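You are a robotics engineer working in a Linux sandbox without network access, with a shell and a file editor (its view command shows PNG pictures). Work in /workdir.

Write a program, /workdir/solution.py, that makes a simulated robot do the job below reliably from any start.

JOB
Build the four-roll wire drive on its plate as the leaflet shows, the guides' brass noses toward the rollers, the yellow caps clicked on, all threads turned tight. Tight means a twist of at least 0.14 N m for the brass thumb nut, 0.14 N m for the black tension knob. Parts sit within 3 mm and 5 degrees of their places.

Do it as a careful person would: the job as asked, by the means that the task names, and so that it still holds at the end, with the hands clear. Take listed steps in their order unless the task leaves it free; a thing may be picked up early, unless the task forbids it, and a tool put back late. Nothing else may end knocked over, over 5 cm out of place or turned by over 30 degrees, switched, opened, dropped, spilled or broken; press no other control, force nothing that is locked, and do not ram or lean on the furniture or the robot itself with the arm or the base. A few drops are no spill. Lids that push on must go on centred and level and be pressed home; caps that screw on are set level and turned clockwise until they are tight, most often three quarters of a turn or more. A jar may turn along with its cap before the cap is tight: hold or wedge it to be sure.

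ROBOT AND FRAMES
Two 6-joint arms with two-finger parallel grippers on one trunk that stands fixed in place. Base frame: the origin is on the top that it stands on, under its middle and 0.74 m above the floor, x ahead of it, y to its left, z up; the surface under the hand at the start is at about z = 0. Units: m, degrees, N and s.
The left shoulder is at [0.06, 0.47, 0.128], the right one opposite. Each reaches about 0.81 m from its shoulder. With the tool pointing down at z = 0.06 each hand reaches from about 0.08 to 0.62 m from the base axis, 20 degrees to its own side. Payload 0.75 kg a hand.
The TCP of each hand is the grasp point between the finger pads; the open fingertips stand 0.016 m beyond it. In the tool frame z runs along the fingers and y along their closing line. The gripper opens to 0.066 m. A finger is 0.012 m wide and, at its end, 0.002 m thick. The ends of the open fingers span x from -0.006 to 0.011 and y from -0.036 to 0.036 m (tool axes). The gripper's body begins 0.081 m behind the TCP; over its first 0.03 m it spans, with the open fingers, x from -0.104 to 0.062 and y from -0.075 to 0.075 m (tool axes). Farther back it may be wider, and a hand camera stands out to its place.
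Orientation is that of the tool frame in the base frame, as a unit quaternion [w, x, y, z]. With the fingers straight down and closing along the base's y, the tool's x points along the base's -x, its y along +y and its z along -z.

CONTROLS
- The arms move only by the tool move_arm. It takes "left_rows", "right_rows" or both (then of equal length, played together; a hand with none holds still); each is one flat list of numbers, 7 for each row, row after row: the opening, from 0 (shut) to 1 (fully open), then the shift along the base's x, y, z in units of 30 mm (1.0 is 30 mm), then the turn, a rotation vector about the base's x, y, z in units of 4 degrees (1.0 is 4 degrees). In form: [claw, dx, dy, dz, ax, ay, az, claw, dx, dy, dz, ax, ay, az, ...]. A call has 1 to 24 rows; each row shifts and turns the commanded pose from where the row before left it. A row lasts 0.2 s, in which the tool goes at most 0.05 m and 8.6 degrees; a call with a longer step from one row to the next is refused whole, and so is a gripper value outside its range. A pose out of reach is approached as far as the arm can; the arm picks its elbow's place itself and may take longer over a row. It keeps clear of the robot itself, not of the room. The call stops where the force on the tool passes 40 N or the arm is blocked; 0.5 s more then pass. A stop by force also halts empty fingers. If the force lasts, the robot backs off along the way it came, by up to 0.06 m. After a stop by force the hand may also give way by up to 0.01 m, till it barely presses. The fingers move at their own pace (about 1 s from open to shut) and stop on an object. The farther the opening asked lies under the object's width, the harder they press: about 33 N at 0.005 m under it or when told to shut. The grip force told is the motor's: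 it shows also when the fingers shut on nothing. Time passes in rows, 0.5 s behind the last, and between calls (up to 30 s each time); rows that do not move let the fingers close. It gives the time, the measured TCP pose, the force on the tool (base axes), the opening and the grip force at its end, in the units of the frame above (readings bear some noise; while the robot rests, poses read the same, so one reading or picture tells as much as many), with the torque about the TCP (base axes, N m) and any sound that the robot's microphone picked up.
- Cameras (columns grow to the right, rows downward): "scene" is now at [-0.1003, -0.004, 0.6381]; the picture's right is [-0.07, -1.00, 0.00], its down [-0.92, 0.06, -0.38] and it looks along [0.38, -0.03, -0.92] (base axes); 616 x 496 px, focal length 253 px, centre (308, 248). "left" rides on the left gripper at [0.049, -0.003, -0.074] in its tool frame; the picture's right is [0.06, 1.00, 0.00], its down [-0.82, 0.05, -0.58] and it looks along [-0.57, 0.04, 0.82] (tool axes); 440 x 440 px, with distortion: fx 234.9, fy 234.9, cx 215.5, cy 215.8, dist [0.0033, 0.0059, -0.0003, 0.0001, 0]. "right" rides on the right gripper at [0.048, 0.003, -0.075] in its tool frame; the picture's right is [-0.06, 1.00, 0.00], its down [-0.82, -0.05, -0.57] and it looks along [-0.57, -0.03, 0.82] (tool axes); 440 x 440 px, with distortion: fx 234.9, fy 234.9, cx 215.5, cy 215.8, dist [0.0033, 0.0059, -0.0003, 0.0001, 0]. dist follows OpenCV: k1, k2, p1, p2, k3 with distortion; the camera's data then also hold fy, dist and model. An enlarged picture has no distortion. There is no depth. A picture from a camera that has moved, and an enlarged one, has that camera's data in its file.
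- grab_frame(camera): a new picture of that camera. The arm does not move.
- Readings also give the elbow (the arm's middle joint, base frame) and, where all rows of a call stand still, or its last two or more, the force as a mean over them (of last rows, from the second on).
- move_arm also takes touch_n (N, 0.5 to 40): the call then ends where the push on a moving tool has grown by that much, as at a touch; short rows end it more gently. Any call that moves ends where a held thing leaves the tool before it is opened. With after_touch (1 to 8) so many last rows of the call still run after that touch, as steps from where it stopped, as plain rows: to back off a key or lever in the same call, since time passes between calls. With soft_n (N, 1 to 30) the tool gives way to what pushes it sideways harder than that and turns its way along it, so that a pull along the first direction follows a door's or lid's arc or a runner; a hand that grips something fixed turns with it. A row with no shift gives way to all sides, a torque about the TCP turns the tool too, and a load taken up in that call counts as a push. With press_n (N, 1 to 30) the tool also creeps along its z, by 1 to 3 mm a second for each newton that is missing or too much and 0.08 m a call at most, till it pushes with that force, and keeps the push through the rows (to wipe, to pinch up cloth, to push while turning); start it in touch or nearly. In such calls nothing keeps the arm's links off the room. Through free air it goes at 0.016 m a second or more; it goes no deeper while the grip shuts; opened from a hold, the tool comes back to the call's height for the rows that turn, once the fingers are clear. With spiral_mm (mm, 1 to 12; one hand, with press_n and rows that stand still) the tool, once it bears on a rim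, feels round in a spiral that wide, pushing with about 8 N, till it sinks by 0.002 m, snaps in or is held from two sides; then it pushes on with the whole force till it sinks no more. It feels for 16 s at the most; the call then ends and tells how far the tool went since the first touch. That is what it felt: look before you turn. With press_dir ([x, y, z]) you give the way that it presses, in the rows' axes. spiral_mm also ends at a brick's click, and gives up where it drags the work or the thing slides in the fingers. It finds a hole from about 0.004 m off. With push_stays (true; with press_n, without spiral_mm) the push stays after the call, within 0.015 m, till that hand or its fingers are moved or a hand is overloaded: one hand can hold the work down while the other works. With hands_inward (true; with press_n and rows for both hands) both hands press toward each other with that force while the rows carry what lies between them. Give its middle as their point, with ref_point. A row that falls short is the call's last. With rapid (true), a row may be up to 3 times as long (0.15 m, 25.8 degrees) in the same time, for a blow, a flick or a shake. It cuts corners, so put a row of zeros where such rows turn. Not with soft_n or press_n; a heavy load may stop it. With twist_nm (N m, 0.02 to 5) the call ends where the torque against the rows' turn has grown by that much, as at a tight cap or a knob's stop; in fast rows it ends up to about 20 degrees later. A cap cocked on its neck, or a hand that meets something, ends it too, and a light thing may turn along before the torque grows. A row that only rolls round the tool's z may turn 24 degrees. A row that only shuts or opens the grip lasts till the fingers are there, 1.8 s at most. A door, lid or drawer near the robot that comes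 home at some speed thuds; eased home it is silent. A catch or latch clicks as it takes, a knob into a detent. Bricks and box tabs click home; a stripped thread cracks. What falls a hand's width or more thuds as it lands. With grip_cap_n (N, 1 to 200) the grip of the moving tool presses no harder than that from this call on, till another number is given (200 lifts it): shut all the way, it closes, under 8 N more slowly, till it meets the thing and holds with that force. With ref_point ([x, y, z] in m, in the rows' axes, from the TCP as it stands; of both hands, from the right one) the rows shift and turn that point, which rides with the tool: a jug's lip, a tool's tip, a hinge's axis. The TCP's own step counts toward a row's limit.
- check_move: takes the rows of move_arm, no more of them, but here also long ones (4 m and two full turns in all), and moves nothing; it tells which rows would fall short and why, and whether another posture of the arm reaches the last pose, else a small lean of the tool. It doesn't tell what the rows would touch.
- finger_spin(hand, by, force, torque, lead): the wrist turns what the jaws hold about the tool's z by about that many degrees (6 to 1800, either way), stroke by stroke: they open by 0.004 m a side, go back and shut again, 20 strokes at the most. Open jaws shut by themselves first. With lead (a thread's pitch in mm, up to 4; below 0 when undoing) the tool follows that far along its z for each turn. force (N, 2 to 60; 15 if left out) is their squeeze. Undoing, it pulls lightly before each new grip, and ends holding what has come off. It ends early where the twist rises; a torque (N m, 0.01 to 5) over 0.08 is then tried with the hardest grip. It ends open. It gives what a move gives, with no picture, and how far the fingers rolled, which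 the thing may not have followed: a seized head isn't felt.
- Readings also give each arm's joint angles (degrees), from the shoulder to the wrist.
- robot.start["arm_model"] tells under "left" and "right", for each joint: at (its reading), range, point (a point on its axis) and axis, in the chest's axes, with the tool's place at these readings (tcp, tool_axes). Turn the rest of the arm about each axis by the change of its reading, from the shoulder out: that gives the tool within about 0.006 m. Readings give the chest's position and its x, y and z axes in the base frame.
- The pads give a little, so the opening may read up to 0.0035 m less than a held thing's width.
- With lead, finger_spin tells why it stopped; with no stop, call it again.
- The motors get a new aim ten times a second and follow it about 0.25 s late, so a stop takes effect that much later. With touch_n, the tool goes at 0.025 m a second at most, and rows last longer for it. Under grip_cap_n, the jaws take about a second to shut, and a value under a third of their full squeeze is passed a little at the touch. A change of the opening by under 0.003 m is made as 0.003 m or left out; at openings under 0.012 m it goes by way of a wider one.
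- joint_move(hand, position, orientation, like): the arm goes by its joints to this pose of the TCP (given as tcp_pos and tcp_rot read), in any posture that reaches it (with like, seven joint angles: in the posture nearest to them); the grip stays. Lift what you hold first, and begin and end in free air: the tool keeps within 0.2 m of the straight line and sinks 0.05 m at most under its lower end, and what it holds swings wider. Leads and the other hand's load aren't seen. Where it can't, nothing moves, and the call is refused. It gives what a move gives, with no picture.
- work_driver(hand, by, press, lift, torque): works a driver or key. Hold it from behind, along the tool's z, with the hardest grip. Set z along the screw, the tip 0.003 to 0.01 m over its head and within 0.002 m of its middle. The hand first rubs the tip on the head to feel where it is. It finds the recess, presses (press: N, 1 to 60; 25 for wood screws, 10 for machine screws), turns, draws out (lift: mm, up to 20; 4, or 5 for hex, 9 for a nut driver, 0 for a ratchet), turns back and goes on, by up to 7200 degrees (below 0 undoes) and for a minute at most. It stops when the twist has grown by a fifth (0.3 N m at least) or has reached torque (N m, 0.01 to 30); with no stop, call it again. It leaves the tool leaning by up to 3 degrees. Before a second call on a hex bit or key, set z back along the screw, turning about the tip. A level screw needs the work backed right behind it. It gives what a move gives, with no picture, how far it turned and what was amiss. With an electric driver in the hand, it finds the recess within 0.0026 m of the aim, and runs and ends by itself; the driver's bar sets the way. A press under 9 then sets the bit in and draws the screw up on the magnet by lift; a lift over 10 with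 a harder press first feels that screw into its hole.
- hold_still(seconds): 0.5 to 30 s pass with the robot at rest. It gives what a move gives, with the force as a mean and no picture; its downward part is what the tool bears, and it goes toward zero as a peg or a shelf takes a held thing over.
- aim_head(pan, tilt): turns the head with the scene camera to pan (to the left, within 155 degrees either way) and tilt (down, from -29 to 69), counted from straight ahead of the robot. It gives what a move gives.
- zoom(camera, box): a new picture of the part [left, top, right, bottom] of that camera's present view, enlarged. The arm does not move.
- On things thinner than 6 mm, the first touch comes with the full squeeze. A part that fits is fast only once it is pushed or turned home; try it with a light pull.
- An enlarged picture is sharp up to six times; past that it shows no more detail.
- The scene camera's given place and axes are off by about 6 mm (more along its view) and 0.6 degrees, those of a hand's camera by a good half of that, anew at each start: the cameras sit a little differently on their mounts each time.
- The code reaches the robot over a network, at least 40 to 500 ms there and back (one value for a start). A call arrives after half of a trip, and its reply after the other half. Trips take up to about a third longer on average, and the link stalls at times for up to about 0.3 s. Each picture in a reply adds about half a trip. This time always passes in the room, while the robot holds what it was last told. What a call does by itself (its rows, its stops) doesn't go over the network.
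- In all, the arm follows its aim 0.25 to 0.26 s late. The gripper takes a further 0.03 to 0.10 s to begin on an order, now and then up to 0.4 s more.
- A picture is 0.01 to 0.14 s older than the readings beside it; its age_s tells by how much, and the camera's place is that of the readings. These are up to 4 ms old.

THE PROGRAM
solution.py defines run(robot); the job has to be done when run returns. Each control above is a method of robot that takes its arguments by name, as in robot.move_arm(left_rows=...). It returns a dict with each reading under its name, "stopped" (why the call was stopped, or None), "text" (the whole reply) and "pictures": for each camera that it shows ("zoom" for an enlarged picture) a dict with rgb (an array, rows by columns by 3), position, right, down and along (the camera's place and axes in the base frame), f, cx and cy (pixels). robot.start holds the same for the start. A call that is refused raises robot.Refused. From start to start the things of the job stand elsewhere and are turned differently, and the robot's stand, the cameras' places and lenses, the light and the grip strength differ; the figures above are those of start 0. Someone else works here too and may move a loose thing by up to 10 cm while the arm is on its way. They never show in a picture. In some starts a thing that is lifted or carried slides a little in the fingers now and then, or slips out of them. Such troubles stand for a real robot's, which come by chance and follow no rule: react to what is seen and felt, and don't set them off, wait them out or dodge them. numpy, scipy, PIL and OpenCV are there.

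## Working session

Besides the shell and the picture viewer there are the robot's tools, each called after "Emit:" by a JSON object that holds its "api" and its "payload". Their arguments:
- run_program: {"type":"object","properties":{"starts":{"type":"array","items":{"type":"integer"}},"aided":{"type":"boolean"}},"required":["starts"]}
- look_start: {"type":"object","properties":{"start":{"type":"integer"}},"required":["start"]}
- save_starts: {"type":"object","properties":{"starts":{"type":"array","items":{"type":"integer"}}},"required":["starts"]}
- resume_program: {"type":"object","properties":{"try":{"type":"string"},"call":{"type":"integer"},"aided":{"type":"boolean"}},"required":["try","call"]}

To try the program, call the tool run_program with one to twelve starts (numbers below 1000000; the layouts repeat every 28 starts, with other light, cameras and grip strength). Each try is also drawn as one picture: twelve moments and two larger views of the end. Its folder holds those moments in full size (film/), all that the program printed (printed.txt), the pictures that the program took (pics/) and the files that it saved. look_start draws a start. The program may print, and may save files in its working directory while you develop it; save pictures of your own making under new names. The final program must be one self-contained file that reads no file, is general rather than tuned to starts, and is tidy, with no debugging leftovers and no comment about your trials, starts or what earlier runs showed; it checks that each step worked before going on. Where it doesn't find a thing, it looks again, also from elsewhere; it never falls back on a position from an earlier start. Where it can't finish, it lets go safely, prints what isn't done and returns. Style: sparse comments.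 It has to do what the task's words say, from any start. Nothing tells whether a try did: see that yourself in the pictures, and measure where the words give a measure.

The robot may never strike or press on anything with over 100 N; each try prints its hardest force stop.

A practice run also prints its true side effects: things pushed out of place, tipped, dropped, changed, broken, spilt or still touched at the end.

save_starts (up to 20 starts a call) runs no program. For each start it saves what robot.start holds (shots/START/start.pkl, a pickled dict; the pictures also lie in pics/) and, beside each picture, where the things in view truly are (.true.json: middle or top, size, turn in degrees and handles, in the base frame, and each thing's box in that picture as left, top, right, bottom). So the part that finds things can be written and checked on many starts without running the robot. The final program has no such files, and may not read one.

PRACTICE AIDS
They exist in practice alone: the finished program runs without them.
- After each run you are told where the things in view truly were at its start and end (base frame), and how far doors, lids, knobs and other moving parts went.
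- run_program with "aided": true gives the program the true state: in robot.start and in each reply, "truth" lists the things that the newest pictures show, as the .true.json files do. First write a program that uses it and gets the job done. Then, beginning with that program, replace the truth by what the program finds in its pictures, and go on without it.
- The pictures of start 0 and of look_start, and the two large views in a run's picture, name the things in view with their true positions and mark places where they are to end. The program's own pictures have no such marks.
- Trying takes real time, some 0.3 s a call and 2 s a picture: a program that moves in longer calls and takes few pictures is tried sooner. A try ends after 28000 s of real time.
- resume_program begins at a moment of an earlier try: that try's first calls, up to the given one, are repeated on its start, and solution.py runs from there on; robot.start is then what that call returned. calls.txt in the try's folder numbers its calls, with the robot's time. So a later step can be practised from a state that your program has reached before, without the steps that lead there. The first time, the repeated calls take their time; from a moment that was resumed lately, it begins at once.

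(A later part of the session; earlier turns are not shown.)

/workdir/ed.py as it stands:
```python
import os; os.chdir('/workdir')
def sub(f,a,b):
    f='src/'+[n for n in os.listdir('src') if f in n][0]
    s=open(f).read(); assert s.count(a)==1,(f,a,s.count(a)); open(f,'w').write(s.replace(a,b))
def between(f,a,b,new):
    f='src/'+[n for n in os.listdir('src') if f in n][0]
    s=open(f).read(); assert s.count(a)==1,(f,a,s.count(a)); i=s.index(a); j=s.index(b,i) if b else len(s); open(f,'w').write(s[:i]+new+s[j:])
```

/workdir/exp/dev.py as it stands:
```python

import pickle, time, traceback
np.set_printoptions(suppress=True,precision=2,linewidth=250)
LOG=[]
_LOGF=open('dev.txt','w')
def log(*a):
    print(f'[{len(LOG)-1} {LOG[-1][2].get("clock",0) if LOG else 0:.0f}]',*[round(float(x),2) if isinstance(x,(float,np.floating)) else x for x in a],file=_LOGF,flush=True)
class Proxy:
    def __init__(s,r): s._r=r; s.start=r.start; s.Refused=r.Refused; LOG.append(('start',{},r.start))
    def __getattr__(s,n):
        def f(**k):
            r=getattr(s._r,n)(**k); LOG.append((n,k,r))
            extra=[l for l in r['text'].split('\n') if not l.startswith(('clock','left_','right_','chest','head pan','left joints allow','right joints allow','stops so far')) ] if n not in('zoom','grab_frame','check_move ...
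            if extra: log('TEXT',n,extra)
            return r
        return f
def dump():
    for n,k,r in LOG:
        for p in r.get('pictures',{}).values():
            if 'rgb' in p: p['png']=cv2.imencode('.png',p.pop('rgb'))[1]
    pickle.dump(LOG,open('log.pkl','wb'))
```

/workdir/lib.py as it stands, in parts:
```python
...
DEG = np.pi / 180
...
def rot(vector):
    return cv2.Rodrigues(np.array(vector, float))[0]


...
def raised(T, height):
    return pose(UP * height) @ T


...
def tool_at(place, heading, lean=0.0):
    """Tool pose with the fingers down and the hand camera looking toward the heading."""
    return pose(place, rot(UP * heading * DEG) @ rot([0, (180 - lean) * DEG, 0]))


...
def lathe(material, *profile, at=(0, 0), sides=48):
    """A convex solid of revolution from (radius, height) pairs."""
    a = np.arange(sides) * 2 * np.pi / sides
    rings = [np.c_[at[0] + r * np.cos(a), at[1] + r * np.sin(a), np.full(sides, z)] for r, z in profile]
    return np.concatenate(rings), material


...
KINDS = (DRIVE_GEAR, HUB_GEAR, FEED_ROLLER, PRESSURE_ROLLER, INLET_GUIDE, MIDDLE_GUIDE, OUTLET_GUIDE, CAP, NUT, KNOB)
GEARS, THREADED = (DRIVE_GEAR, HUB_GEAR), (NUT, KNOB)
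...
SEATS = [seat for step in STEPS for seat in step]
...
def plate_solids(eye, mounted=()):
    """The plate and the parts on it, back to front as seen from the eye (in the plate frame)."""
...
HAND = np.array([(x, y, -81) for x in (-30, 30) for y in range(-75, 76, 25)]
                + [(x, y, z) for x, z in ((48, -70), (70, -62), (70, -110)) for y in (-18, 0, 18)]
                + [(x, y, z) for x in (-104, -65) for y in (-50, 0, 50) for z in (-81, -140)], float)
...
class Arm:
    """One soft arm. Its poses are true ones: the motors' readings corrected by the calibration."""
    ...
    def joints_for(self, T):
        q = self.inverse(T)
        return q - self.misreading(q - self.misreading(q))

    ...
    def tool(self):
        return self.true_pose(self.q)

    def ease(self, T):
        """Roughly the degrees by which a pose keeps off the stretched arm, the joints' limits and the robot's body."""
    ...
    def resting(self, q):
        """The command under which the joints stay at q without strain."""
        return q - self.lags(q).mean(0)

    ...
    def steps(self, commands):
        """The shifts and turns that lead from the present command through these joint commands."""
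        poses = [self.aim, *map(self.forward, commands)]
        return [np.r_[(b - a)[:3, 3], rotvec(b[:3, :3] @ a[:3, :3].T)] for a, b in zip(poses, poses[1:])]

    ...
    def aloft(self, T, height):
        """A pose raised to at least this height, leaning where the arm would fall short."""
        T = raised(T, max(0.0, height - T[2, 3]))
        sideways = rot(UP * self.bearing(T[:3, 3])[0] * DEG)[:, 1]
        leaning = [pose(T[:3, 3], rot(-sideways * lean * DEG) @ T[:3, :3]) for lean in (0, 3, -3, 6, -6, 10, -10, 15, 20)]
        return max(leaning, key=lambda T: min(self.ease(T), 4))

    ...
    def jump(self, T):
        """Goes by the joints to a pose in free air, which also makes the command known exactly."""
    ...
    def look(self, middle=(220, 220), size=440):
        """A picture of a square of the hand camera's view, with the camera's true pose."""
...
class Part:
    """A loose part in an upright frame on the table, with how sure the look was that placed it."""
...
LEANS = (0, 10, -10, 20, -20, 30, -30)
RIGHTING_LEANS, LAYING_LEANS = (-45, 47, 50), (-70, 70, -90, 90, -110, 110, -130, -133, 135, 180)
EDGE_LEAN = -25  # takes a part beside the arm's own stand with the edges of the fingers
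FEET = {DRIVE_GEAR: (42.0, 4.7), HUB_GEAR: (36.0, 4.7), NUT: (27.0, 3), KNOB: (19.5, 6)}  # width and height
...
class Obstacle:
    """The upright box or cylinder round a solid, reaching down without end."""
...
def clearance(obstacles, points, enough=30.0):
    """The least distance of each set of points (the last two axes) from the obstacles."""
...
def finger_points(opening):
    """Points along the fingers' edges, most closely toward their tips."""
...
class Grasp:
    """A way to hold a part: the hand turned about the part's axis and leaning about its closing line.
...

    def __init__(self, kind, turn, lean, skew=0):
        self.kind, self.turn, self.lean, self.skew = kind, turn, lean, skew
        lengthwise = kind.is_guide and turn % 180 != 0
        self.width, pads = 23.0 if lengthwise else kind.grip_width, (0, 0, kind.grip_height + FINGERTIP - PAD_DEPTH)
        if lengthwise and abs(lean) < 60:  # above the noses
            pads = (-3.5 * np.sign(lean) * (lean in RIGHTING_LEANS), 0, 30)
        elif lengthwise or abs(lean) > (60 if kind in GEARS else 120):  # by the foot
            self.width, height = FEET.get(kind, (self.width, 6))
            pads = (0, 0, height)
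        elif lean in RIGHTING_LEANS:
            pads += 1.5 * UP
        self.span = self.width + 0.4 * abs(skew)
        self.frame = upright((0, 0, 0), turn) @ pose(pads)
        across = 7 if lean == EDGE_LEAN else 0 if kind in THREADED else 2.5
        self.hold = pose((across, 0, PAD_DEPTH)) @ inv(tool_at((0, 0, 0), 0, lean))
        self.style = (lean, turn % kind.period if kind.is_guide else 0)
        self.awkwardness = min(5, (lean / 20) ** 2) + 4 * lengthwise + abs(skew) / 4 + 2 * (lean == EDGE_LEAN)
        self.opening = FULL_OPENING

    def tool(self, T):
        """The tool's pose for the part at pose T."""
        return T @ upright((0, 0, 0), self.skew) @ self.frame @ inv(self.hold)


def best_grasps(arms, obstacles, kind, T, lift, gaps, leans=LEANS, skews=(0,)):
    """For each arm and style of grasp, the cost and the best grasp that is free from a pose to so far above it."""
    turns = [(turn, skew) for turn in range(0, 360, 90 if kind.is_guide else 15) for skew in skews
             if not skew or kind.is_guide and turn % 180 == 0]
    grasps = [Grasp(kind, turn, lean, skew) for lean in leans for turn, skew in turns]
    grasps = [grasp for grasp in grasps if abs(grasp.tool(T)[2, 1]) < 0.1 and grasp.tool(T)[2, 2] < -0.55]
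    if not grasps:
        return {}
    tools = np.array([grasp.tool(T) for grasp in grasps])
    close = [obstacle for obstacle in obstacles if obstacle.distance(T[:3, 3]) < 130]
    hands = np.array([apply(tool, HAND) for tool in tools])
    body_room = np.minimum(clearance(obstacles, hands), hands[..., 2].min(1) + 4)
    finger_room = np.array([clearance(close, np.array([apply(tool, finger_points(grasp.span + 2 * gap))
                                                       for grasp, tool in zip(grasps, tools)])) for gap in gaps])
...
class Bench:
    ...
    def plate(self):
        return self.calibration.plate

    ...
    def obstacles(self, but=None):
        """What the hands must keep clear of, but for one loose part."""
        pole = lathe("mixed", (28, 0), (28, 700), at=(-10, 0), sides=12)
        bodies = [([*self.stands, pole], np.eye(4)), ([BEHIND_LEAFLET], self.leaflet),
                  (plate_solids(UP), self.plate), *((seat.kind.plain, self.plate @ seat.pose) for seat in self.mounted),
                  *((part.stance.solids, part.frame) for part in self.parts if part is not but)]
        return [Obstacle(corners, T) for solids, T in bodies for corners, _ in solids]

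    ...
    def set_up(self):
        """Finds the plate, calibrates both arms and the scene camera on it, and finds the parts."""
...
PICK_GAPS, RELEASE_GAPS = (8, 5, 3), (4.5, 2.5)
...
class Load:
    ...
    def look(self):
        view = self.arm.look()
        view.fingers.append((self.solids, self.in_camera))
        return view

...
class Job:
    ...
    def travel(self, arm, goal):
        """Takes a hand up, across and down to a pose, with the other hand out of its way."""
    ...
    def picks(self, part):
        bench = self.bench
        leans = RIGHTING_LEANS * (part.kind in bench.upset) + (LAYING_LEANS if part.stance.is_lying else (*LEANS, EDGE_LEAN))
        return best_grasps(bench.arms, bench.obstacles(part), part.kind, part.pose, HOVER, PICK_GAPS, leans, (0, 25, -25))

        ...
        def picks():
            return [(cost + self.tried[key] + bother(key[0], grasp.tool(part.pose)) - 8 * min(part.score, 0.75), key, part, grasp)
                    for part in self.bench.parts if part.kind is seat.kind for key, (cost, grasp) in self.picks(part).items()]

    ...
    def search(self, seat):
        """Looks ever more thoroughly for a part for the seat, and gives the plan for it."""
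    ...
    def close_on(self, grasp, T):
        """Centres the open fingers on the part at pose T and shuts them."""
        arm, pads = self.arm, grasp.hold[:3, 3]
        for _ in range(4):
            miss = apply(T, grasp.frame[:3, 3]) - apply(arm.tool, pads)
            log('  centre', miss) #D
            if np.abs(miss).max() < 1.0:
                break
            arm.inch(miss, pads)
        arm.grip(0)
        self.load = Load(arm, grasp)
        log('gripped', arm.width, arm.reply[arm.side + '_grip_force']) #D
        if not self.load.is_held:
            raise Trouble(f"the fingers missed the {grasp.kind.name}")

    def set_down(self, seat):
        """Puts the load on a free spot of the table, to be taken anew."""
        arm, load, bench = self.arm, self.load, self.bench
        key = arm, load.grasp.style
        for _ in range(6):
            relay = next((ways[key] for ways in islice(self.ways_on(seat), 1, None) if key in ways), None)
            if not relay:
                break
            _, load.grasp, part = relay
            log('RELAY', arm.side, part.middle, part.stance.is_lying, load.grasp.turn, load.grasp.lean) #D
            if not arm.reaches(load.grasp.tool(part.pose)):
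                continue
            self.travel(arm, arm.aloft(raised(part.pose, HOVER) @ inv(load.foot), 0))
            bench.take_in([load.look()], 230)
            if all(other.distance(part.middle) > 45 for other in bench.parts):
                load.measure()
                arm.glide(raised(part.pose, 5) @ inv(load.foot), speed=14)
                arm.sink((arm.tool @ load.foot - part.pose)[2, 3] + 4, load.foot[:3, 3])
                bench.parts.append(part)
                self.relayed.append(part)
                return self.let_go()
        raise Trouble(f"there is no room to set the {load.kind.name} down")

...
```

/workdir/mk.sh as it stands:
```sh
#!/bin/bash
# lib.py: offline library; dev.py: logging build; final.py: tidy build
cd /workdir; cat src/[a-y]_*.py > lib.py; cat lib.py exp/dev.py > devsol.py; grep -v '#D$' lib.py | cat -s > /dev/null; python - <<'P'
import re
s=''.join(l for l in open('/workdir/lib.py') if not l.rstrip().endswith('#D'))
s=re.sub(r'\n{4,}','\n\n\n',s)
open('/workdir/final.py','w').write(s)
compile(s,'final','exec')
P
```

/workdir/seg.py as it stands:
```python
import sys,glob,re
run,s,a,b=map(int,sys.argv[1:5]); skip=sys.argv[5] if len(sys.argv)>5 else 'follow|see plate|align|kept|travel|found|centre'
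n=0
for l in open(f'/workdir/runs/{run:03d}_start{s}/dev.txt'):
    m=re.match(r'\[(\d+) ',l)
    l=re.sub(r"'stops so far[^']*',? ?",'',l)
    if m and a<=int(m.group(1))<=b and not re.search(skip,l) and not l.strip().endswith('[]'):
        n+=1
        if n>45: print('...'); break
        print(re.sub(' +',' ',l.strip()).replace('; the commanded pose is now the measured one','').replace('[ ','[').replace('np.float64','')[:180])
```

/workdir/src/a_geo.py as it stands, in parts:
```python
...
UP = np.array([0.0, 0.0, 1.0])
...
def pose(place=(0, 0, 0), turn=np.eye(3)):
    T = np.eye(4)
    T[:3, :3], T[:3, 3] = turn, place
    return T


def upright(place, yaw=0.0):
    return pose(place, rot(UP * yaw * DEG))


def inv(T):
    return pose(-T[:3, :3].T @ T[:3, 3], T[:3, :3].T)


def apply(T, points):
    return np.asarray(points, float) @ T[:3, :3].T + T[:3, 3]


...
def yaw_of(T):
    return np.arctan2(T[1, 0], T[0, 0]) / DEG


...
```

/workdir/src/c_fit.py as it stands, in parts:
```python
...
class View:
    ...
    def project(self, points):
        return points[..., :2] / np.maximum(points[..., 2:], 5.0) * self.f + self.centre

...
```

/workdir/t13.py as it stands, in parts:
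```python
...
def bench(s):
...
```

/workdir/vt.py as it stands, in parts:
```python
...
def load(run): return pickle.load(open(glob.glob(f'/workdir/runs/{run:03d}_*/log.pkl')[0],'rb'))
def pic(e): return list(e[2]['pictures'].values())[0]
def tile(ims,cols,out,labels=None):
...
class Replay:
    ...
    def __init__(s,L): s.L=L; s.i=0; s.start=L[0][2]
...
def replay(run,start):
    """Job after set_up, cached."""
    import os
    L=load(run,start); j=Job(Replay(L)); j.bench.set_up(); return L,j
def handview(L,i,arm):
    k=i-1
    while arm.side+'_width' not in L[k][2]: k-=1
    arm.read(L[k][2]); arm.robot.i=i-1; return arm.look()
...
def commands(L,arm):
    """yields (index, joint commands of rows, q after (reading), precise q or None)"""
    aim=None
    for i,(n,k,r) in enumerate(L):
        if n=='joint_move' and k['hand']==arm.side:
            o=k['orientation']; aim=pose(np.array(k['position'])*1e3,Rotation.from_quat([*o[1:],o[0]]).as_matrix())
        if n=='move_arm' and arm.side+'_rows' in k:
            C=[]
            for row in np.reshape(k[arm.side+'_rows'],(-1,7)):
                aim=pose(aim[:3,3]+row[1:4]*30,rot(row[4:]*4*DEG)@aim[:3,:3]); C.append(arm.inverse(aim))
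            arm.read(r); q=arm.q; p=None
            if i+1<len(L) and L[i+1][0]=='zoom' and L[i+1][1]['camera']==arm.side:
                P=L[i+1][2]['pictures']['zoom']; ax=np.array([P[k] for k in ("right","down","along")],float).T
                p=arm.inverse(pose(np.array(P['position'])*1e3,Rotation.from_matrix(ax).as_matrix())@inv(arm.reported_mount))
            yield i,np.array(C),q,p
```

View /workdir/runs/027_start14/film.png

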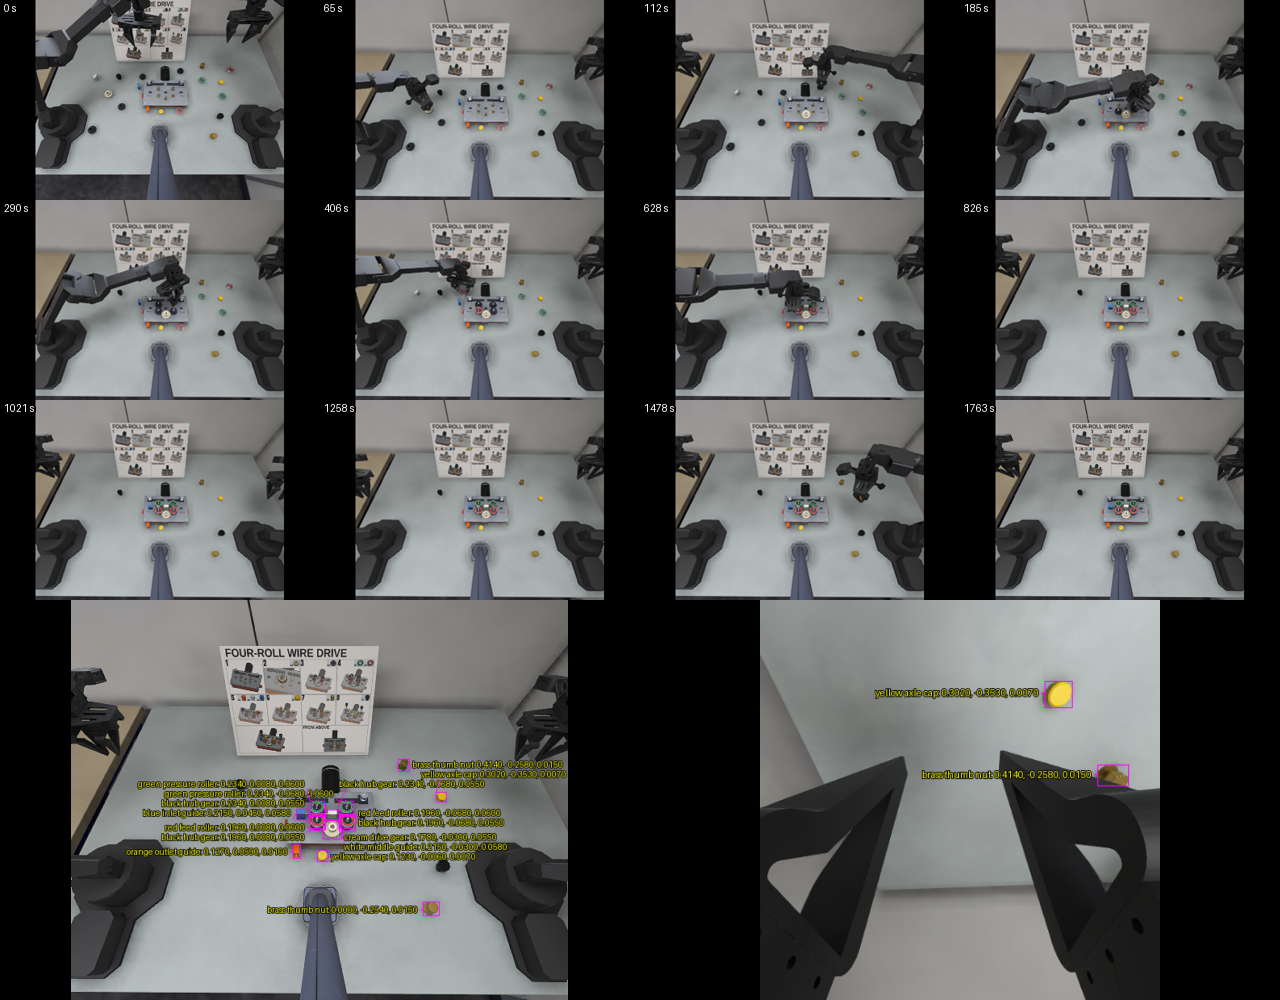

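```bash
cd /workdir && grep "orange" runs/027_start14/dev.txt | cut -c1-160 | head -12; cat > t45.py <<'P'
from vt import *
import sys
run,s=map(int,sys.argv[1:3]); L,j=replay(run,s); b=j.bench
kind=eval(sys.argv[3]); k=[i for i,x in enumerate(SEATS) if x.kind is kind][0]
b.mounted=SEATS[:k]; b.parts=[p for p in b.parts if p.kind not in {x.kind for x in b.mounted}]
for part in [p for p in b.parts if p.kind is kind]:
    print(part.pose[:3,3],yaw_of(part.pose),b.plate[:3,3],{(a.side,st):round(c,1) for (a,st),(c,g) in j.picks(part).items()})
    ob=b.obstacles(part)
    for turn in range(0,360,90 if kind.is_guide else 45):
      for lean in (0,10,-10,20,-20,30,-30):
        g=Grasp(kind,turn,lean); T=g.tool(part.pose)
        print(turn,lean,'body',clearance(ob,apply(T,HAND)).round(0),'fing',[float(clearance(ob,apply(T,finger_points(g.span+2*gap))).round(1)) for gap in PICK_GAPS],[round(a.ease(T)) for a in b.arms])
P
python t45.py 27 14 OUTLET_GUIDE
```

```text
[26 0]    found orange outlet guide  [130.74  59.79  -0.01] -171 0.7 [0.7  0.76 0.42]
[123 0]    found orange outlet guide  [130.38  57.5    0.01] -179 0.86 [0.88 0.86 0.45]
[369 0]    found orange outlet guide  [130.67  59.8   -0.01] -171 0.7 [0.7  0.76 0.45]
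[414 0]    found orange outlet guide  [130.76  59.85  -0.01] -171 0.71 [0.7  0.78 0.45]
[424 0]    found orange outlet guide  [130.63  56.77  -0.01] 177 0.6 [0.54 1.   0.32]
[460 0] TROUBLE orange outlet guide (right) no orange outlet guide was found within reach
[466 0]    found orange outlet guide  [130.78  59.77  -0.01] -171 0.71 [0.7  0.77 0.47]
[477 0]    found orange outlet guide LYING [134.59  56.74   0.04] 0 0.5 [0.46 0.96 0.  ]
[513 0] TROUBLE orange outlet guide (right) no orange outlet guide was found within reach
[519 0]    found orange outlet guide  [130.76  59.85  -0.01] -171 0.7 [0.7  0.77 0.45]
[530 0]    found orange outlet guide LYING [134.28  56.83   0.03] 0 0.54 [0.53 0.96 0.  ]
[566 0] TROUBLE orange outlet guide (right) no orange outlet guide was found within reach
[130.74  59.79  -0.01] -171.01544672634196 [214.59 -30.71  42.01] {}
0 0 body 16.0 fing [-3.5, -3.5, -3.4] [-11, -14]
0 10 body 5.0 fing [-6.1, -5.7, -5.7] [-3, -5]
0 -10 body -7.0 fing [-0.4, 0.0, 0.3] [-20, -24]
0 20 body 0.0 fing [-8.6, -8.4, -8.4] [7, 5]
0 -20 body -15.0 fing [1.4, 1.9, 2.2] [-19, -24]
0 30 body -5.0 fing [-11.6, -11.6, -11.6] [18, 13]
0 -30 body -15.0 fing [1.2, 1.7, 2.0] [-20, -24]
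90 0 body 30.0 fing [-12.4, -9.9, -9.0] [3, 2]
90 10 body 30.0 fing [-12.0, -9.9, -8.8] [4, 1]
90 -10 body 30.0 fing [-12.4, -11.0, -9.0] [4, 3]
90 20 body 30.0 fing [-11.8, -9.8, -8.0] [8, -4]
90 -20 body 6.0 fing [-12.3, -11.0, -9.7] [5, 4]
90 30 body 30.0 fing [-11.9, -9.9, -9.0] [2, -4]
90 -30 body -9.0 fing [-13.4, -11.3, -10.7] [2, 4]
180 0 body 30.0 fing [-5.1, -4.7, -4.3] [7, 8]
180 10 body 22.0 fing [-2.0, -1.6, -1.6] [-2, -1]
180 -10 body 27.0 fing [-7.9, -7.5, -7.2] [15, 15]
180 20 body 5.0 fing [1.3, 1.7, 2.0] [-11, -8]
180 -20 body 14.0 fing [-10.3, -9.8, -9.5] [22, 17]
180 30 body -4.0 fing [2.6, 3.1, 3.4] [-17, -13]
180 -30 body 3.0 fing [-12.8, -12.8, -12.8] [30, 12]
270 0 body 30.0 fing [-12.6, -9.9, -9.1] [-15, 3]
270 10 body 28.0 fing [-12.6, -11.1, -9.1] [-15, 2]
270 -10 body 30.0 fing [-11.8, -9.9, -8.7] [-14, 6]
270 20 body 12.0 fing [-12.5, -11.1, -9.8] [-15, 3]
270 -20 body 30.0 fing [-11.9, -9.9, -8.0] [-14, -4]
270 30 body 3.0 fing [-13.7, -11.3, -10.8] [-15, 4]
270 -30 body 30.0 fing [-11.9, -9.9, -8.9] [-13, -4]
```

```bash
cd /workdir && python - <<'P'
from ed import *
sub('grasp',"EDGE_LEAN = -25  # takes a part beside the arm's own stand with the edges of the fingers","EDGE_LEANS = (-35, -25, -15, -2, 2, 15, 25, 35)  # these take a part out of a tight spot with the fingers' edges")
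sub('grasp','def __init__(self, kind, turn, lean, skew=0):','def __init__(self, kind, turn, lean, skew, edge):')
sub('grasp','''        across = 7 if lean == EDGE_LEAN else 0 if kind in THREADED else 2.5
''','''        across = 0 if kind in THREADED else 2.5
        if edge:
            across = 3 + edge * (9 if kind.is_guide and not lengthwise else 4)
''')
sub('grasp','self.style = (lean, turn % kind.period if kind.is_guide else 0)','self.style = (lean, edge, turn % kind.period if kind.is_guide else 0)')
sub('grasp','+ 2 * (lean == EDGE_LEAN)','+ 4 * abs(edge)')
sub('grasp','''    grasps = [Grasp(kind, turn, lean, skew) for lean in leans for turn, skew in turns]
''','''    grasps = [Grasp(kind, turn, lean, skew, edge) for lean in leans for turn, skew in turns
              for edge in ((-1, 1) if lean in EDGE_LEANS else (0,)) if not (skew and edge)]
''')
sub('job','''        leans = RIGHTING_LEANS * (part.kind in bench.upset) + (LAYING_LEANS if part.stance.is_lying else (*LEANS, EDGE_LEAN))
''','''        leans = LEANS + (RIGHTING_LEANS + EDGE_LEANS) * (part.kind in bench.upset)
        if part.stance.is_lying:
            leans = RIGHTING_LEANS + LAYING_LEANS
''')
P
./mk.sh; cat > t50.py <<'P'
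from vt import *
import sys
from multiprocessing import Pool
def go(a):
    run,s,ki=a
    L,j=replay(run,s); b=j.bench; kind=KINDS[ki]; k=[i for i,x in enumerate(SEATS) if x.kind is kind][0]
    b.mounted=SEATS[:k]; b.parts=[]
    solid=[Obstacle(plate_solids(UP)[i][0],b.plate) for i in (0,1,4)]+[Obstacle(c,np.eye(4)) for c,_ in b.stands]
    rng=np.random.default_rng(s); n=0; bad=[]; edge=0; tot=0
    while n<120:
        p=np.array([rng.uniform(0,b.plate[0,3]+210),rng.uniform(-480,480),0]); c=clearance(solid,p[None],100)
        if c<max(kind.grip_width/2,15)+10 or np.hypot(*p[:2])<95 or np.hypot(*(p-b.plate[:3,3])[:2])>470: continue
        tot+=1
        if c>50: continue
        n+=1; part=Part(kind.standing,upright(p,rng.uniform(0,360))); b.upset=set()
        if j.picks(part): continue
        b.upset={kind}
        if j.picks(part): edge+=1
        else: bad.append(p[:2].round().astype(int).tolist())
    return s,b.plate[:2,3].round(),kind.name,tot,edge,bad
for r in Pool(2).imap(go,[(27,s,k) for s in (14,15,17) for k in (1,2,6,7,8)]): print(*r)
P
OMP_NUM_THREADS=1 python t50.py | cut -c1-260; python seg.py 027 11 180 197 'follow|see plate|align|kept|travel' | cut -c1-150
```

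```text
14 [215. -31.] black hub gear 896 0 [[108, -4], [124, -14]]
14 [215. -31.] red feed roller 968 2 [[113, -1], [108, -4], [105, -11], [123, -3], [118, -6], [97, 32]]
14 [215. -31.] orange outlet guide 896 3 [[306, 36], [127, -68], [124, -14], [118, -6]]
14 [215. -31.] yellow axle cap 896 3 [[113, -1], [108, -4], [105, -11], [124, -14], [118, -6], [108, 24]]
14 [215. -31.] brass thumb nut 896 1 []
15 [210.  22.] black hub gear 860 0 []
15 [210.  22.] red feed roller 963 2 [[114, 40], [102, 19], [102, -33], [106, -13], [118, -21]]
15 [210.  22.] orange outlet guide 860 1 [[96, 33]]
15 [210.  22.] yellow axle cap 860 1 [[97, 33], [96, 33], [120, 41], [102, 19], [102, -33]]
15 [210.  22.] brass thumb nut 860 0 []
17 [317.  73.] black hub gear 925 0 []
17 [317.  73.] red feed roller 1049 0 [[425, 12]]
17 [317.  73.] orange outlet guide 925 2 []
17 [317.  73.] yellow axle cap 925 0 []
17 [317.  73.] brass thumb nut 925 0 []
[180 0] PRESSED 3 2 [-0.01 0.01 1.98 -0.19 -0.07 -0.08] [3.4 -5.6 3. ]
[183 0] INSPECT black hub gear (rear left) 0.95
[183 0] MOUNTED black hub gear (rear left)
[183 0] plan black hub gear (rear right) right [382.4 20.88 0.69] pick 180 -10 12.0 38.0
[188 0] found black hub gear [381.79 17.97 0.13] 0 0.63 [0.58 0.73 0. ]
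[188 0] plan black hub gear (rear right) right [381.79 17.97 0.13] pick 180 -10 12.0 38.0
[190 0] at part 0.69 0.99 [381.88 18.25 -0.17] [0.08 0.28 -0.3 ]
[190 0] centre [0.31 1.28 -5.08]
[191 338] centre [-1.43 -2.71 -2.65]
[192 340] centre [0.11 0.22 -1.41]
[193 341] centre [1.16 2.41 2.53]
[195 344] gripped 34.4 32.8
[195 344] TROUBLE black hub gear (rear right) the fingers missed the black hub gear
```

```bash
cd /workdir && python - <<'P'
from ed import *
sub('job','''        for _ in range(4):
            miss = apply(T, grasp.frame''','''        for _ in range(6):
            miss = apply(T, grasp.frame''')
P
./mk.sh; cat > t45.py <<'P'
from vt import *
import sys
run,s=map(int,sys.argv[1:3]); L,j=replay(run,s); b=j.bench; allp=b.parts
for kind in map(eval,sys.argv[3:]):
  k=[i for i,x in enumerate(SEATS) if x.kind is kind][0]; b.upset={kind}
  b.mounted=SEATS[:k]; b.parts=[p for p in allp if p.kind not in {x.kind for x in b.mounted}]
  for part in [p for p in b.parts if p.kind is kind]:
    P=j.picks(part)
    print(part.pose[:3,3],yaw_of(part.pose),b.plate[:3,3],len(P),sorted((round(float(c),1),a.side,st,g.turn,round(float(g.room),1),round(a.ease(g.tool(part.pose)))) for (a,st),(c,g) in P.items())[:5])
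    if len(P)>3: continue
    ob=b.obstacles(part); R=[]
    for turn in range(0,360,90 if kind.is_guide else 15):
      for lean in range(-35,36,5):
       for e in(-1,1):
        g=Grasp(kind,turn,lean,0,e); T=g.tool(part.pose)
        bo=clearance(ob,apply(T,HAND)); f=max(float(clearance(ob,apply(T,finger_points(g.span+2*gap))).round(1)) for gap in PICK_GAPS); ea=[round(a.ease(T)) for a in b.arms]
        R.append((min((bo-10)/2,f-1.5,max(ea)),turn,lean,e,'body',round(bo),'fing',f,ea,'pole',round(np.hypot(*apply(T,HAND)[:,:2].T).min())))
    for r in sorted(R)[::-1][:6]: print('   ',*r[1:])
P
python t45.py 27 14 OUTLET_GUIDE CAP NUT
```

```text
[130.74  59.79  -0.01] -171.01544672634196 [214.59 -30.71  42.01] 4 [(11.0, 'right', (2, -1, 180), 180, 3.0, 2), (11.6, 'left', (2, -1, 180), 180, 3.0, 1), (12.1, 'right', (-2, -1, 180), 180, 2.0, 6), (12.4, 'left', (-2, -1, 180), 180, 2.0, 5)]
[ 301.88 -353.11   -0.03] 0.0 [214.59 -30.71  42.01] 24 [(2.0, 'right', (0, 0, 0), 30, 12.0, 30), (2.2, 'right', (-10, 0, 0), 30, 12.0, 41), (2.5, 'right', (10, 0, 0), 30, 12.0, 18), (2.9, 'right', (-20, 0, 0), 30, 12.0, 48), (3.3, 'right', (20, 0, 0), 330, 12.0, 23)]
[123.28  -7.54   0.03] 0.0 [214.59 -30.71  42.01] 0 []
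    0 -5 -1 body 16 fing -0.2 [0, 1] pole 59
    0 0 1 body 22 fing -1.5 [0, 1] pole 61
    0 0 -1 body 21 fing 3.1 [-4, -3] pole 53
    0 -10 -1 body 10 fing -1.9 [4, 4] pole 67
    345 0 -1 body 21 fing -1.2 [-4, -4] pole 50
    15 0 -1 body 21 fing -1.1 [-4, -4] pole 51
[   0.11 -255.6    -0.03] 0.0 [214.59 -30.71  42.01] 29 [(2.1, 'right', (0, 0, 0), 105, 12.0, 23), (2.3, 'right', (-10, 0, 0), 90, 12.0, 26), (2.5, 'right', (10, 0, 0), 105, 12.0, 18), (3.1, 'right', (-20, 0, 0), 90, 12.0, 25), (3.5, 'right', (20, 0, 0), 90, 12.0, 11)]
[ 413.21 -258.35   -0.02] 0.0 [214.59 -30.71  42.01] 26 [(2.0, 'right', (0, 0, 0), 0, 12.0, 42), (2.2, 'right', (-10, 0, 0), 0, 12.0, 42), (2.3, 'right', (10, 0, 0), 30, 12.0, 28), (3.1, 'right', (-20, 0, 0), 0, 12.0, 35), (3.2, 'right', (20, 0, 0), 75, 12.0, 26)]
```

```bash
cd /workdir && cat > exp/pole.py <<'P'


def run(robot):
    arms=[Arm(robot,s,[]) for s in('left','right')]
    for arm in arms: arm.jump(arm.park)
    for arm in arms:
      for y,z,head,lean in ((-7,18,0,0),(-7,18,0,-10),(-7,18,0,10),(-7,60,0,0),(20,18,0,0),(40,18,0,0),(-7,18,20,0),(-7,18,180,0),(40,18,180,0),(-40,18,180,0),(-7,18,-60*(1 if arm.side=='left' else -1),0)):
        last=None
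        for x in range(170,70,-4):
            T=tool_at((x,y,z),head,lean)
            start, end = (arm.joints_for(arm.aloft(T_, 180)) for T_ in (arm.tool, tool_at((190,y,z),head,lean)))
            way=[arm.resting(arm.joints_for(raised(T,h))) for h in (40,0)]
            rows=arm.rows(arm.steps([*np.linspace(start,end,6),*way]))
            v=robot.check_move(**{f"{arm.side}_rows":rows.ravel().tolist()})['text']
            if re.search(r"fall short: row [\d, ]*[78]",v):
                print(arm.side,y,z,head,lean,'x',x,'pole',round(np.hypot(*apply(T,HAND)[:,:2].T).min()),'ease',round(arm.ease(T)),'q5',round(arm.joints_for(T)[5]/DEG),v[25:110]); break
        else: print(arm.side,y,z,head,lean,'free')
P
(cat lib.py; echo "log=lambda *a:None"; cat exp/pole.py) > solution.py
```

```text
(no output)
```

Emit:
{"api": "run_program", "payload": {"starts": [14], "aided": true}}

```text
start 14: the program ran to its end; ended at 98 s after 485 calls; force stops 0; side effects: none; picture: runs/028_start14/film.png
truly, at the start (base frame, m): cream drive gear middle [0.224, 0.28, 0.011], turned 82.0 degrees; black hub gear middle [0.338, 0.1, 0.011], turned 165.0 degrees; red feed roller middle [0.129, -0.103, 0.006], turned 3.0 degrees; black hub gear middle [0.15, 0.2, 0.011], turned 146.0 degrees; red feed roller middle [0.391, -0.428, 0.006], turned 61.0 degrees; black hub gear middle [0.381, -0.124, 0.011], turned 171.0 degrees; green pressure roller middle [0.213, -0.343, 0.006], turned 101.0 degrees; black hub gear middle [0.029, 0.328, 0.011], turned -148.0 degrees; green pressure roller middle [0.315, -0.244, 0.006], turned 20.0 degrees; blue inlet guide middle [0.27, 0.117, 0.016], turned 13.0 degrees; white middle guide middle [0.324, 0.365,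 0.016], turned 156.0 degrees; orange outlet guide middle [0.127, 0.059, 0.016], turned 0.0 degrees; brass thumb nut middle [0.0, -0.254, 0.015], turned -82.0 degrees; brass thumb nut middle [0.414, -0.258, 0.015], turned 78.0 degrees; yellow axle cap middle [0.123, -0.006, 0.007], turned -121.0 degrees; yellow axle cap middle [0.302, -0.353, 0.007], turned 83.0 degrees
truly, at the end (base frame, m): cream drive gear middle [0.224, 0.28, 0.011], turned 82.0 degrees; black hub gear middle [0.338, 0.1, 0.011], turned 165.0 degrees; red feed roller middle [0.129, -0.103, 0.006], turned 3.0 degrees; black hub gear middle [0.15, 0.2, 0.011], turned 146.0 degrees; red feed roller middle [0.391, -0.428, 0.006], turned 61.0 degrees; black hub gear middle [0.381, -0.124, 0.011], turned 171.0 degrees; green pressure roller middle [0.213, -0.343, 0.006], turned 101.0 degrees; black hub gear middle [0.029, 0.328, 0.011], turned -148.0 degrees; green pressure roller middle [0.315, -0.244, 0.006], turned 20.0 degrees; blue inlet guide middle [0.27, 0.117, 0.016], turned 13.0 degrees; white middle guide middle [0.324, 0.365, 0.016], turned 156.0 degrees; orange outlet guide middle [0.127, 0.059, 0.016], turned 0.0 degrees; brass thumb nut middle [0.0, -0.254, 0.015], turned -82.0 degrees; brass thumb nut middle [0.414, -0.258, 0.015], turned 78.0 degrees; yellow axle cap middle [0.123, -0.006, 0.007], turned -121.0 degrees; yellow axle cap middle [0.302, -0.353, 0.007], turned 83.0 degrees
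left -7 18 0 0 x 74 pole 8 ease -23 q5 88 t: row 8 (row 8: the arm would meet the robot's body; short by 0.009 m and 0.0 degree
left -7 18 0 -10 free
left -7 18 0 10 x 94 pole 9 ease -23 q5 95 t: row 8 (row 8: the arm would meet the robot's body; short by 0.005 m and 0.0 degree
left -7 60 0 0 free
left 20 18 0 0 x 74 pole 4 ease -25 q5 88 t: row 8 (row 8: the arm would meet the robot's body; short by 0.005 m and 0.0 degree
left 40 18 0 0 free
left -7 18 20 0 x 78 pole 15 ease -20 q5 108 t: row 8 (row 8: the arm would meet the robot's body; short by 0.005 m and 0.0 degree
left -7 18 180 0 x 114 pole 12 ease -21 q5 -96 t: row 8 (row 8: the arm would meet the robot's body; short by 0.011 m and 0.0 degree
left 40 18 180 0 x 102 pole 10 ease -22 q5 -96 t: row 8 (row 8: the arm would meet the robot's body; short by 0.006 m and 0.0 degree
left -40 18 180 0 x 94 pole 14 ease -20 q5 -94 t: row 8 (row 8: the arm would meet the robot's body; short by 0.005 m and 0.0 degree
left -7 18 -60 0 x 98 pole 26 ease -15 q5 25 t: row 8 (row 8: the arm would meet the robot's body; short by 0.005 m and 0.0 degree
right -7 18 0 0 x 74 pole 8 ease -23 q5 88 rt: row 8 (row 8: the arm would meet the robot's body; short by 0.01 m and 0.0 degree
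right -7 18 0 -10 free
right -7 18 0 10 x 94 pole 9 ease -23 q5 96 rt: row 8 (row 8: the arm would meet the robot's body; short by 0.005 m and 0.0 degre
right -7 60 0 0 free
right 20 18 0 0 free
right 40 18 0 0 free
right -7 18 20 0 x 74 pole 14 ease -20 q5 68 rt: row 8 (row 8: the arm would meet the robot's body; short by 0.005 m and 0.0 degre
right -7 18 180 0 x 114 pole 12 ease -21 q5 -97 rt: row 8 (row 8: the arm would meet the robot's body; short by 0.011 m and 0.0 degre
right 40 18 180 0 x 94 pole 14 ease -20 q5 -94 rt: row 8 (row 8: the arm would meet the robot's body; short by 0.028 m and 0.0 degre
right -40 18 180 0 x 98 pole 12 ease -22 q5 -95 rt: row 8 (row 8: the arm would meet the robot's body; short by 0.01 m and 0.0 degree
right -7 18 60 0 x 102 pole 23 ease -16 q5 25 rt: row 8 (row 8: the arm would meet the robot's body; short by 0.004 m and 0.0 degre
```

```bash
cd /workdir && cat > t51.py <<'P'
from vt import *
ims=[];lab=[]
for s in (14,15):
    L,j=replay(27,s); b=j.bench; got=[]
    for i,(n,k,r) in enumerate(L):
        if n!='zoom' or i<27 or k['camera']=='scene' or k['box'][2]-k['box'][0]<400: continue
        P=r['pictures']['zoom']; pos=np.array(P['position'])*1e3; d=np.array([0,0,60])-pos
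        if d@P['along']/np.linalg.norm(d)>0.72 and all(np.linalg.norm(pos-g)>50 for g in got):
            got.append(pos); arm=b.arms[k['camera']=='right']; v=handview(L,i,arm)
            im=(255*(v.rgb/255.)**0.6).astype('u1').copy()
            for z in (0,60,120,180):
                for p in v.project(apply(inv(v.pose),lathe('',(28,z),at=(-10,0))[0])): cv2.circle(im,tuple(map(int,p)),0,(255,0,0),1)
            for p in v.project(apply(inv(v.pose),lathe('',(52,0),(45,60))[0])): cv2.circle(im,tuple(map(int,p)),0,(0,255,0),1)
            ims.append(im); lab.append(f'{s}:{i} {pos.round()}')
print(lab); tile(ims[:8],4,'a',lab[:8])
P
python t51.py
```

```text
['15:123 [ 41. 312. 145.]', '15:265 [ 374. -108.  124.]']
```

View /workdir/v/a.png

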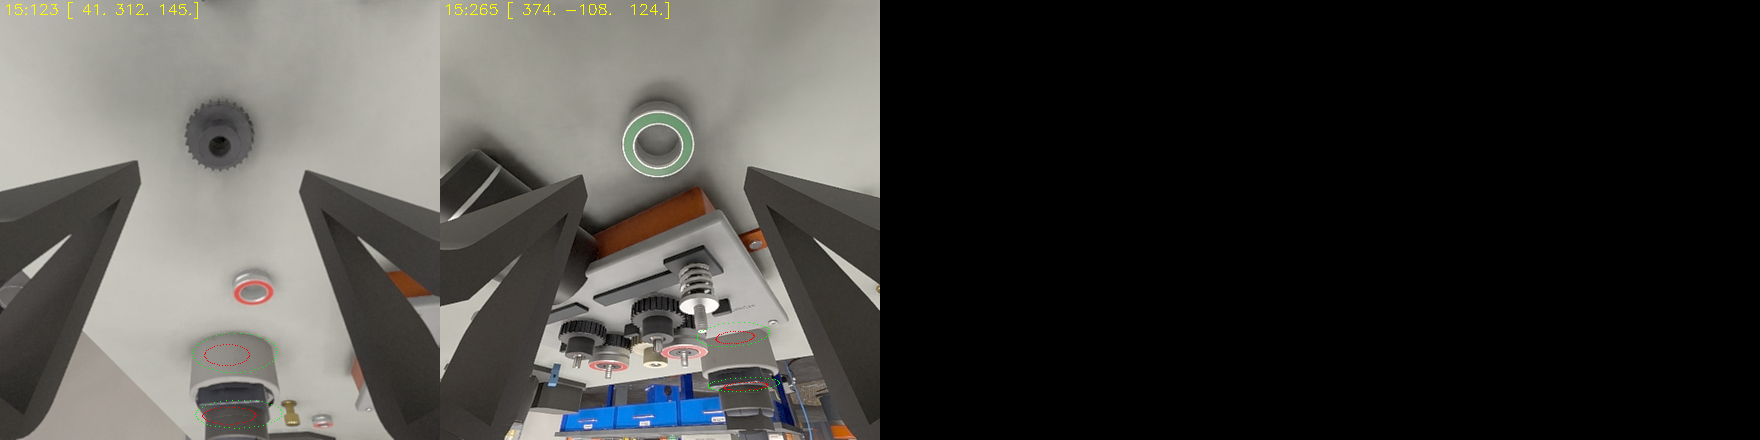

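```bash
cd /workdir && cat > exp/pole.py <<'P'


def run(robot):
    robot=Proxy(robot)
    try:
        j=Job(robot); b=j.bench; b.set_up()
        for arm,place,head in ((b.arms[0],(30,170,110),-100),(b.arms[1],(30,-170,110),100),(b.arms[0],(130,130,130),-135),(b.arms[0],(170,10,150),-175)):
            j.travel(arm,arm.aloft(tool_at(place,head,42),0)); v=arm.look()
            im=cv2.resize((255*(v.rgb/255.)**0.5).astype('u1'),None,fx=2,fy=2)
            side=rot(UP*head*DEG)[:,1]
            for z in range(0,241,20):
                for s in range(-60,61,10):
                    p=v.project(apply(inv(v.pose),side*s+UP*z))*2
                    cv2.circle(im,tuple(map(int,p)),2,(255,0,0) if s==0 or z%100==0 else (0,255,0),-1)
            cv2.imwrite(f'pole{head}.png',im[...,::-1])
    except Exception: log(traceback.format_exc())
P
cat lib.py exp/dev.py exp/pole.py > solution.py
```

```text
(no output)
```

Emit:
{"api": "run_program", "payload": {"starts": [14], "aided": true}}

```text
start 14: the program ran to its end; ended at 93 s after 39 calls; force stops 0; side effects: none; picture: runs/029_start14/film.png
truly, at the start (base frame, m): cream drive gear middle [0.224, 0.28, 0.011], turned 82.0 degrees; black hub gear middle [0.338, 0.1, 0.011], turned 165.0 degrees; red feed roller middle [0.129, -0.103, 0.006], turned 3.0 degrees; black hub gear middle [0.15, 0.2, 0.011], turned 146.0 degrees; red feed roller middle [0.391, -0.428, 0.006], turned 61.0 degrees; black hub gear middle [0.381, -0.124, 0.011], turned 171.0 degrees; green pressure roller middle [0.213, -0.343, 0.006], turned 101.0 degrees; black hub gear middle [0.029, 0.328, 0.011], turned -148.0 degrees; green pressure roller middle [0.315, -0.244, 0.006], turned 20.0 degrees; blue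 inlet guide middle [0.27, 0.117, 0.016], turned 13.0 degrees; white middle guide middle [0.324, 0.365, 0.016], turned 156.0 degrees; orange outlet guide middle [0.127, 0.059, 0.016], turned 0.0 degrees; brass thumb nut middle [0.0, -0.254, 0.015], turned -82.0 degrees; brass thumb nut middle [0.414, -0.258, 0.015], turned 78.0 degrees; yellow axle cap middle [0.123, -0.006, 0.007], turned -121.0 degrees; yellow axle cap middle [0.302, -0.353, 0.007], turned 83.0 degrees
truly, at the end (base frame, m): cream drive gear middle [0.224, 0.28, 0.011], turned 82.0 degrees; black hub gear middle [0.338, 0.1, 0.011], turned 165.0 degrees; red feed roller middle [0.129, -0.103, 0.006], turned 3.0 degrees; black hub gear middle [0.15, 0.2, 0.011], turned 146.0 degrees; red feed roller middle [0.391, -0.428, 0.006], turned 61.0 degrees; black hub gear middle [0.381, -0.124, 0.011], turned 171.0 degrees; green pressure roller middle [0.213, -0.343, 0.006], turned 101.0 degrees; black hub gear middle [0.029, 0.328, 0.011], turned -148.0 degrees; green pressure roller middle [0.315, -0.244, 0.006], turned 20.0 degrees; blue inlet guide middle [0.27, 0.117, 0.016], turned 13.0 degrees; white middle guide middle [0.324, 0.365, 0.016], turned 156.0 degrees; orange outlet guide middle [0.127, 0.059, 0.016], turned 0.0 degrees; brass thumb nut middle [0.0, -0.254, 0.015], turned -82.0 degrees; brass thumb nut middle [0.414, -0.258, 0.015], turned 78.0 degrees; yellow axle cap middle [0.123, -0.006, 0.007], turned -121.0 degrees; yellow axle cap middle [0.302, -0.353, 0.007], turned 83.0 degrees
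```

```bash
cd /workdir && tail -3 runs/029_start14/dev.txt | cut -c1-200; python -c "
from vt import *
F=sorted(glob.glob('runs/029_start14/pole*.png')); tile([cv2.imread(f)[...,::-1][:760,100:780] for f in F],2,'a',F)"
```

```text
[36 89]    follow left 25 q [  57.   -5.  125.   47.   60. -101.] way [ 1.  1.  1.  1. -1. -1.] lag [-0.29 -0.04  0.13 -0.36  0.15  0.3 ] dq [ 0.04 -0.19 -0.03 -0.25 -0.03  0.07] err [0.23 0.28 0.73]
[37 0] travel left [np.float64(24.0), np.float64(24.0), np.float64(24.0), np.float64(24.0), np.float64(24.0)]
[38 92]    follow left 9 q [  63.   33.   66.   36.   98. -110.] way [ 1.  1. -1. -1.  1. -1.] lag [-0.13  0.29  0.98 -0.23  0.21  0.76] dq [ 0.18  0.01  0.18 -0.32  0.27  0.51] err [-1.35  1.55 -1.2 
```

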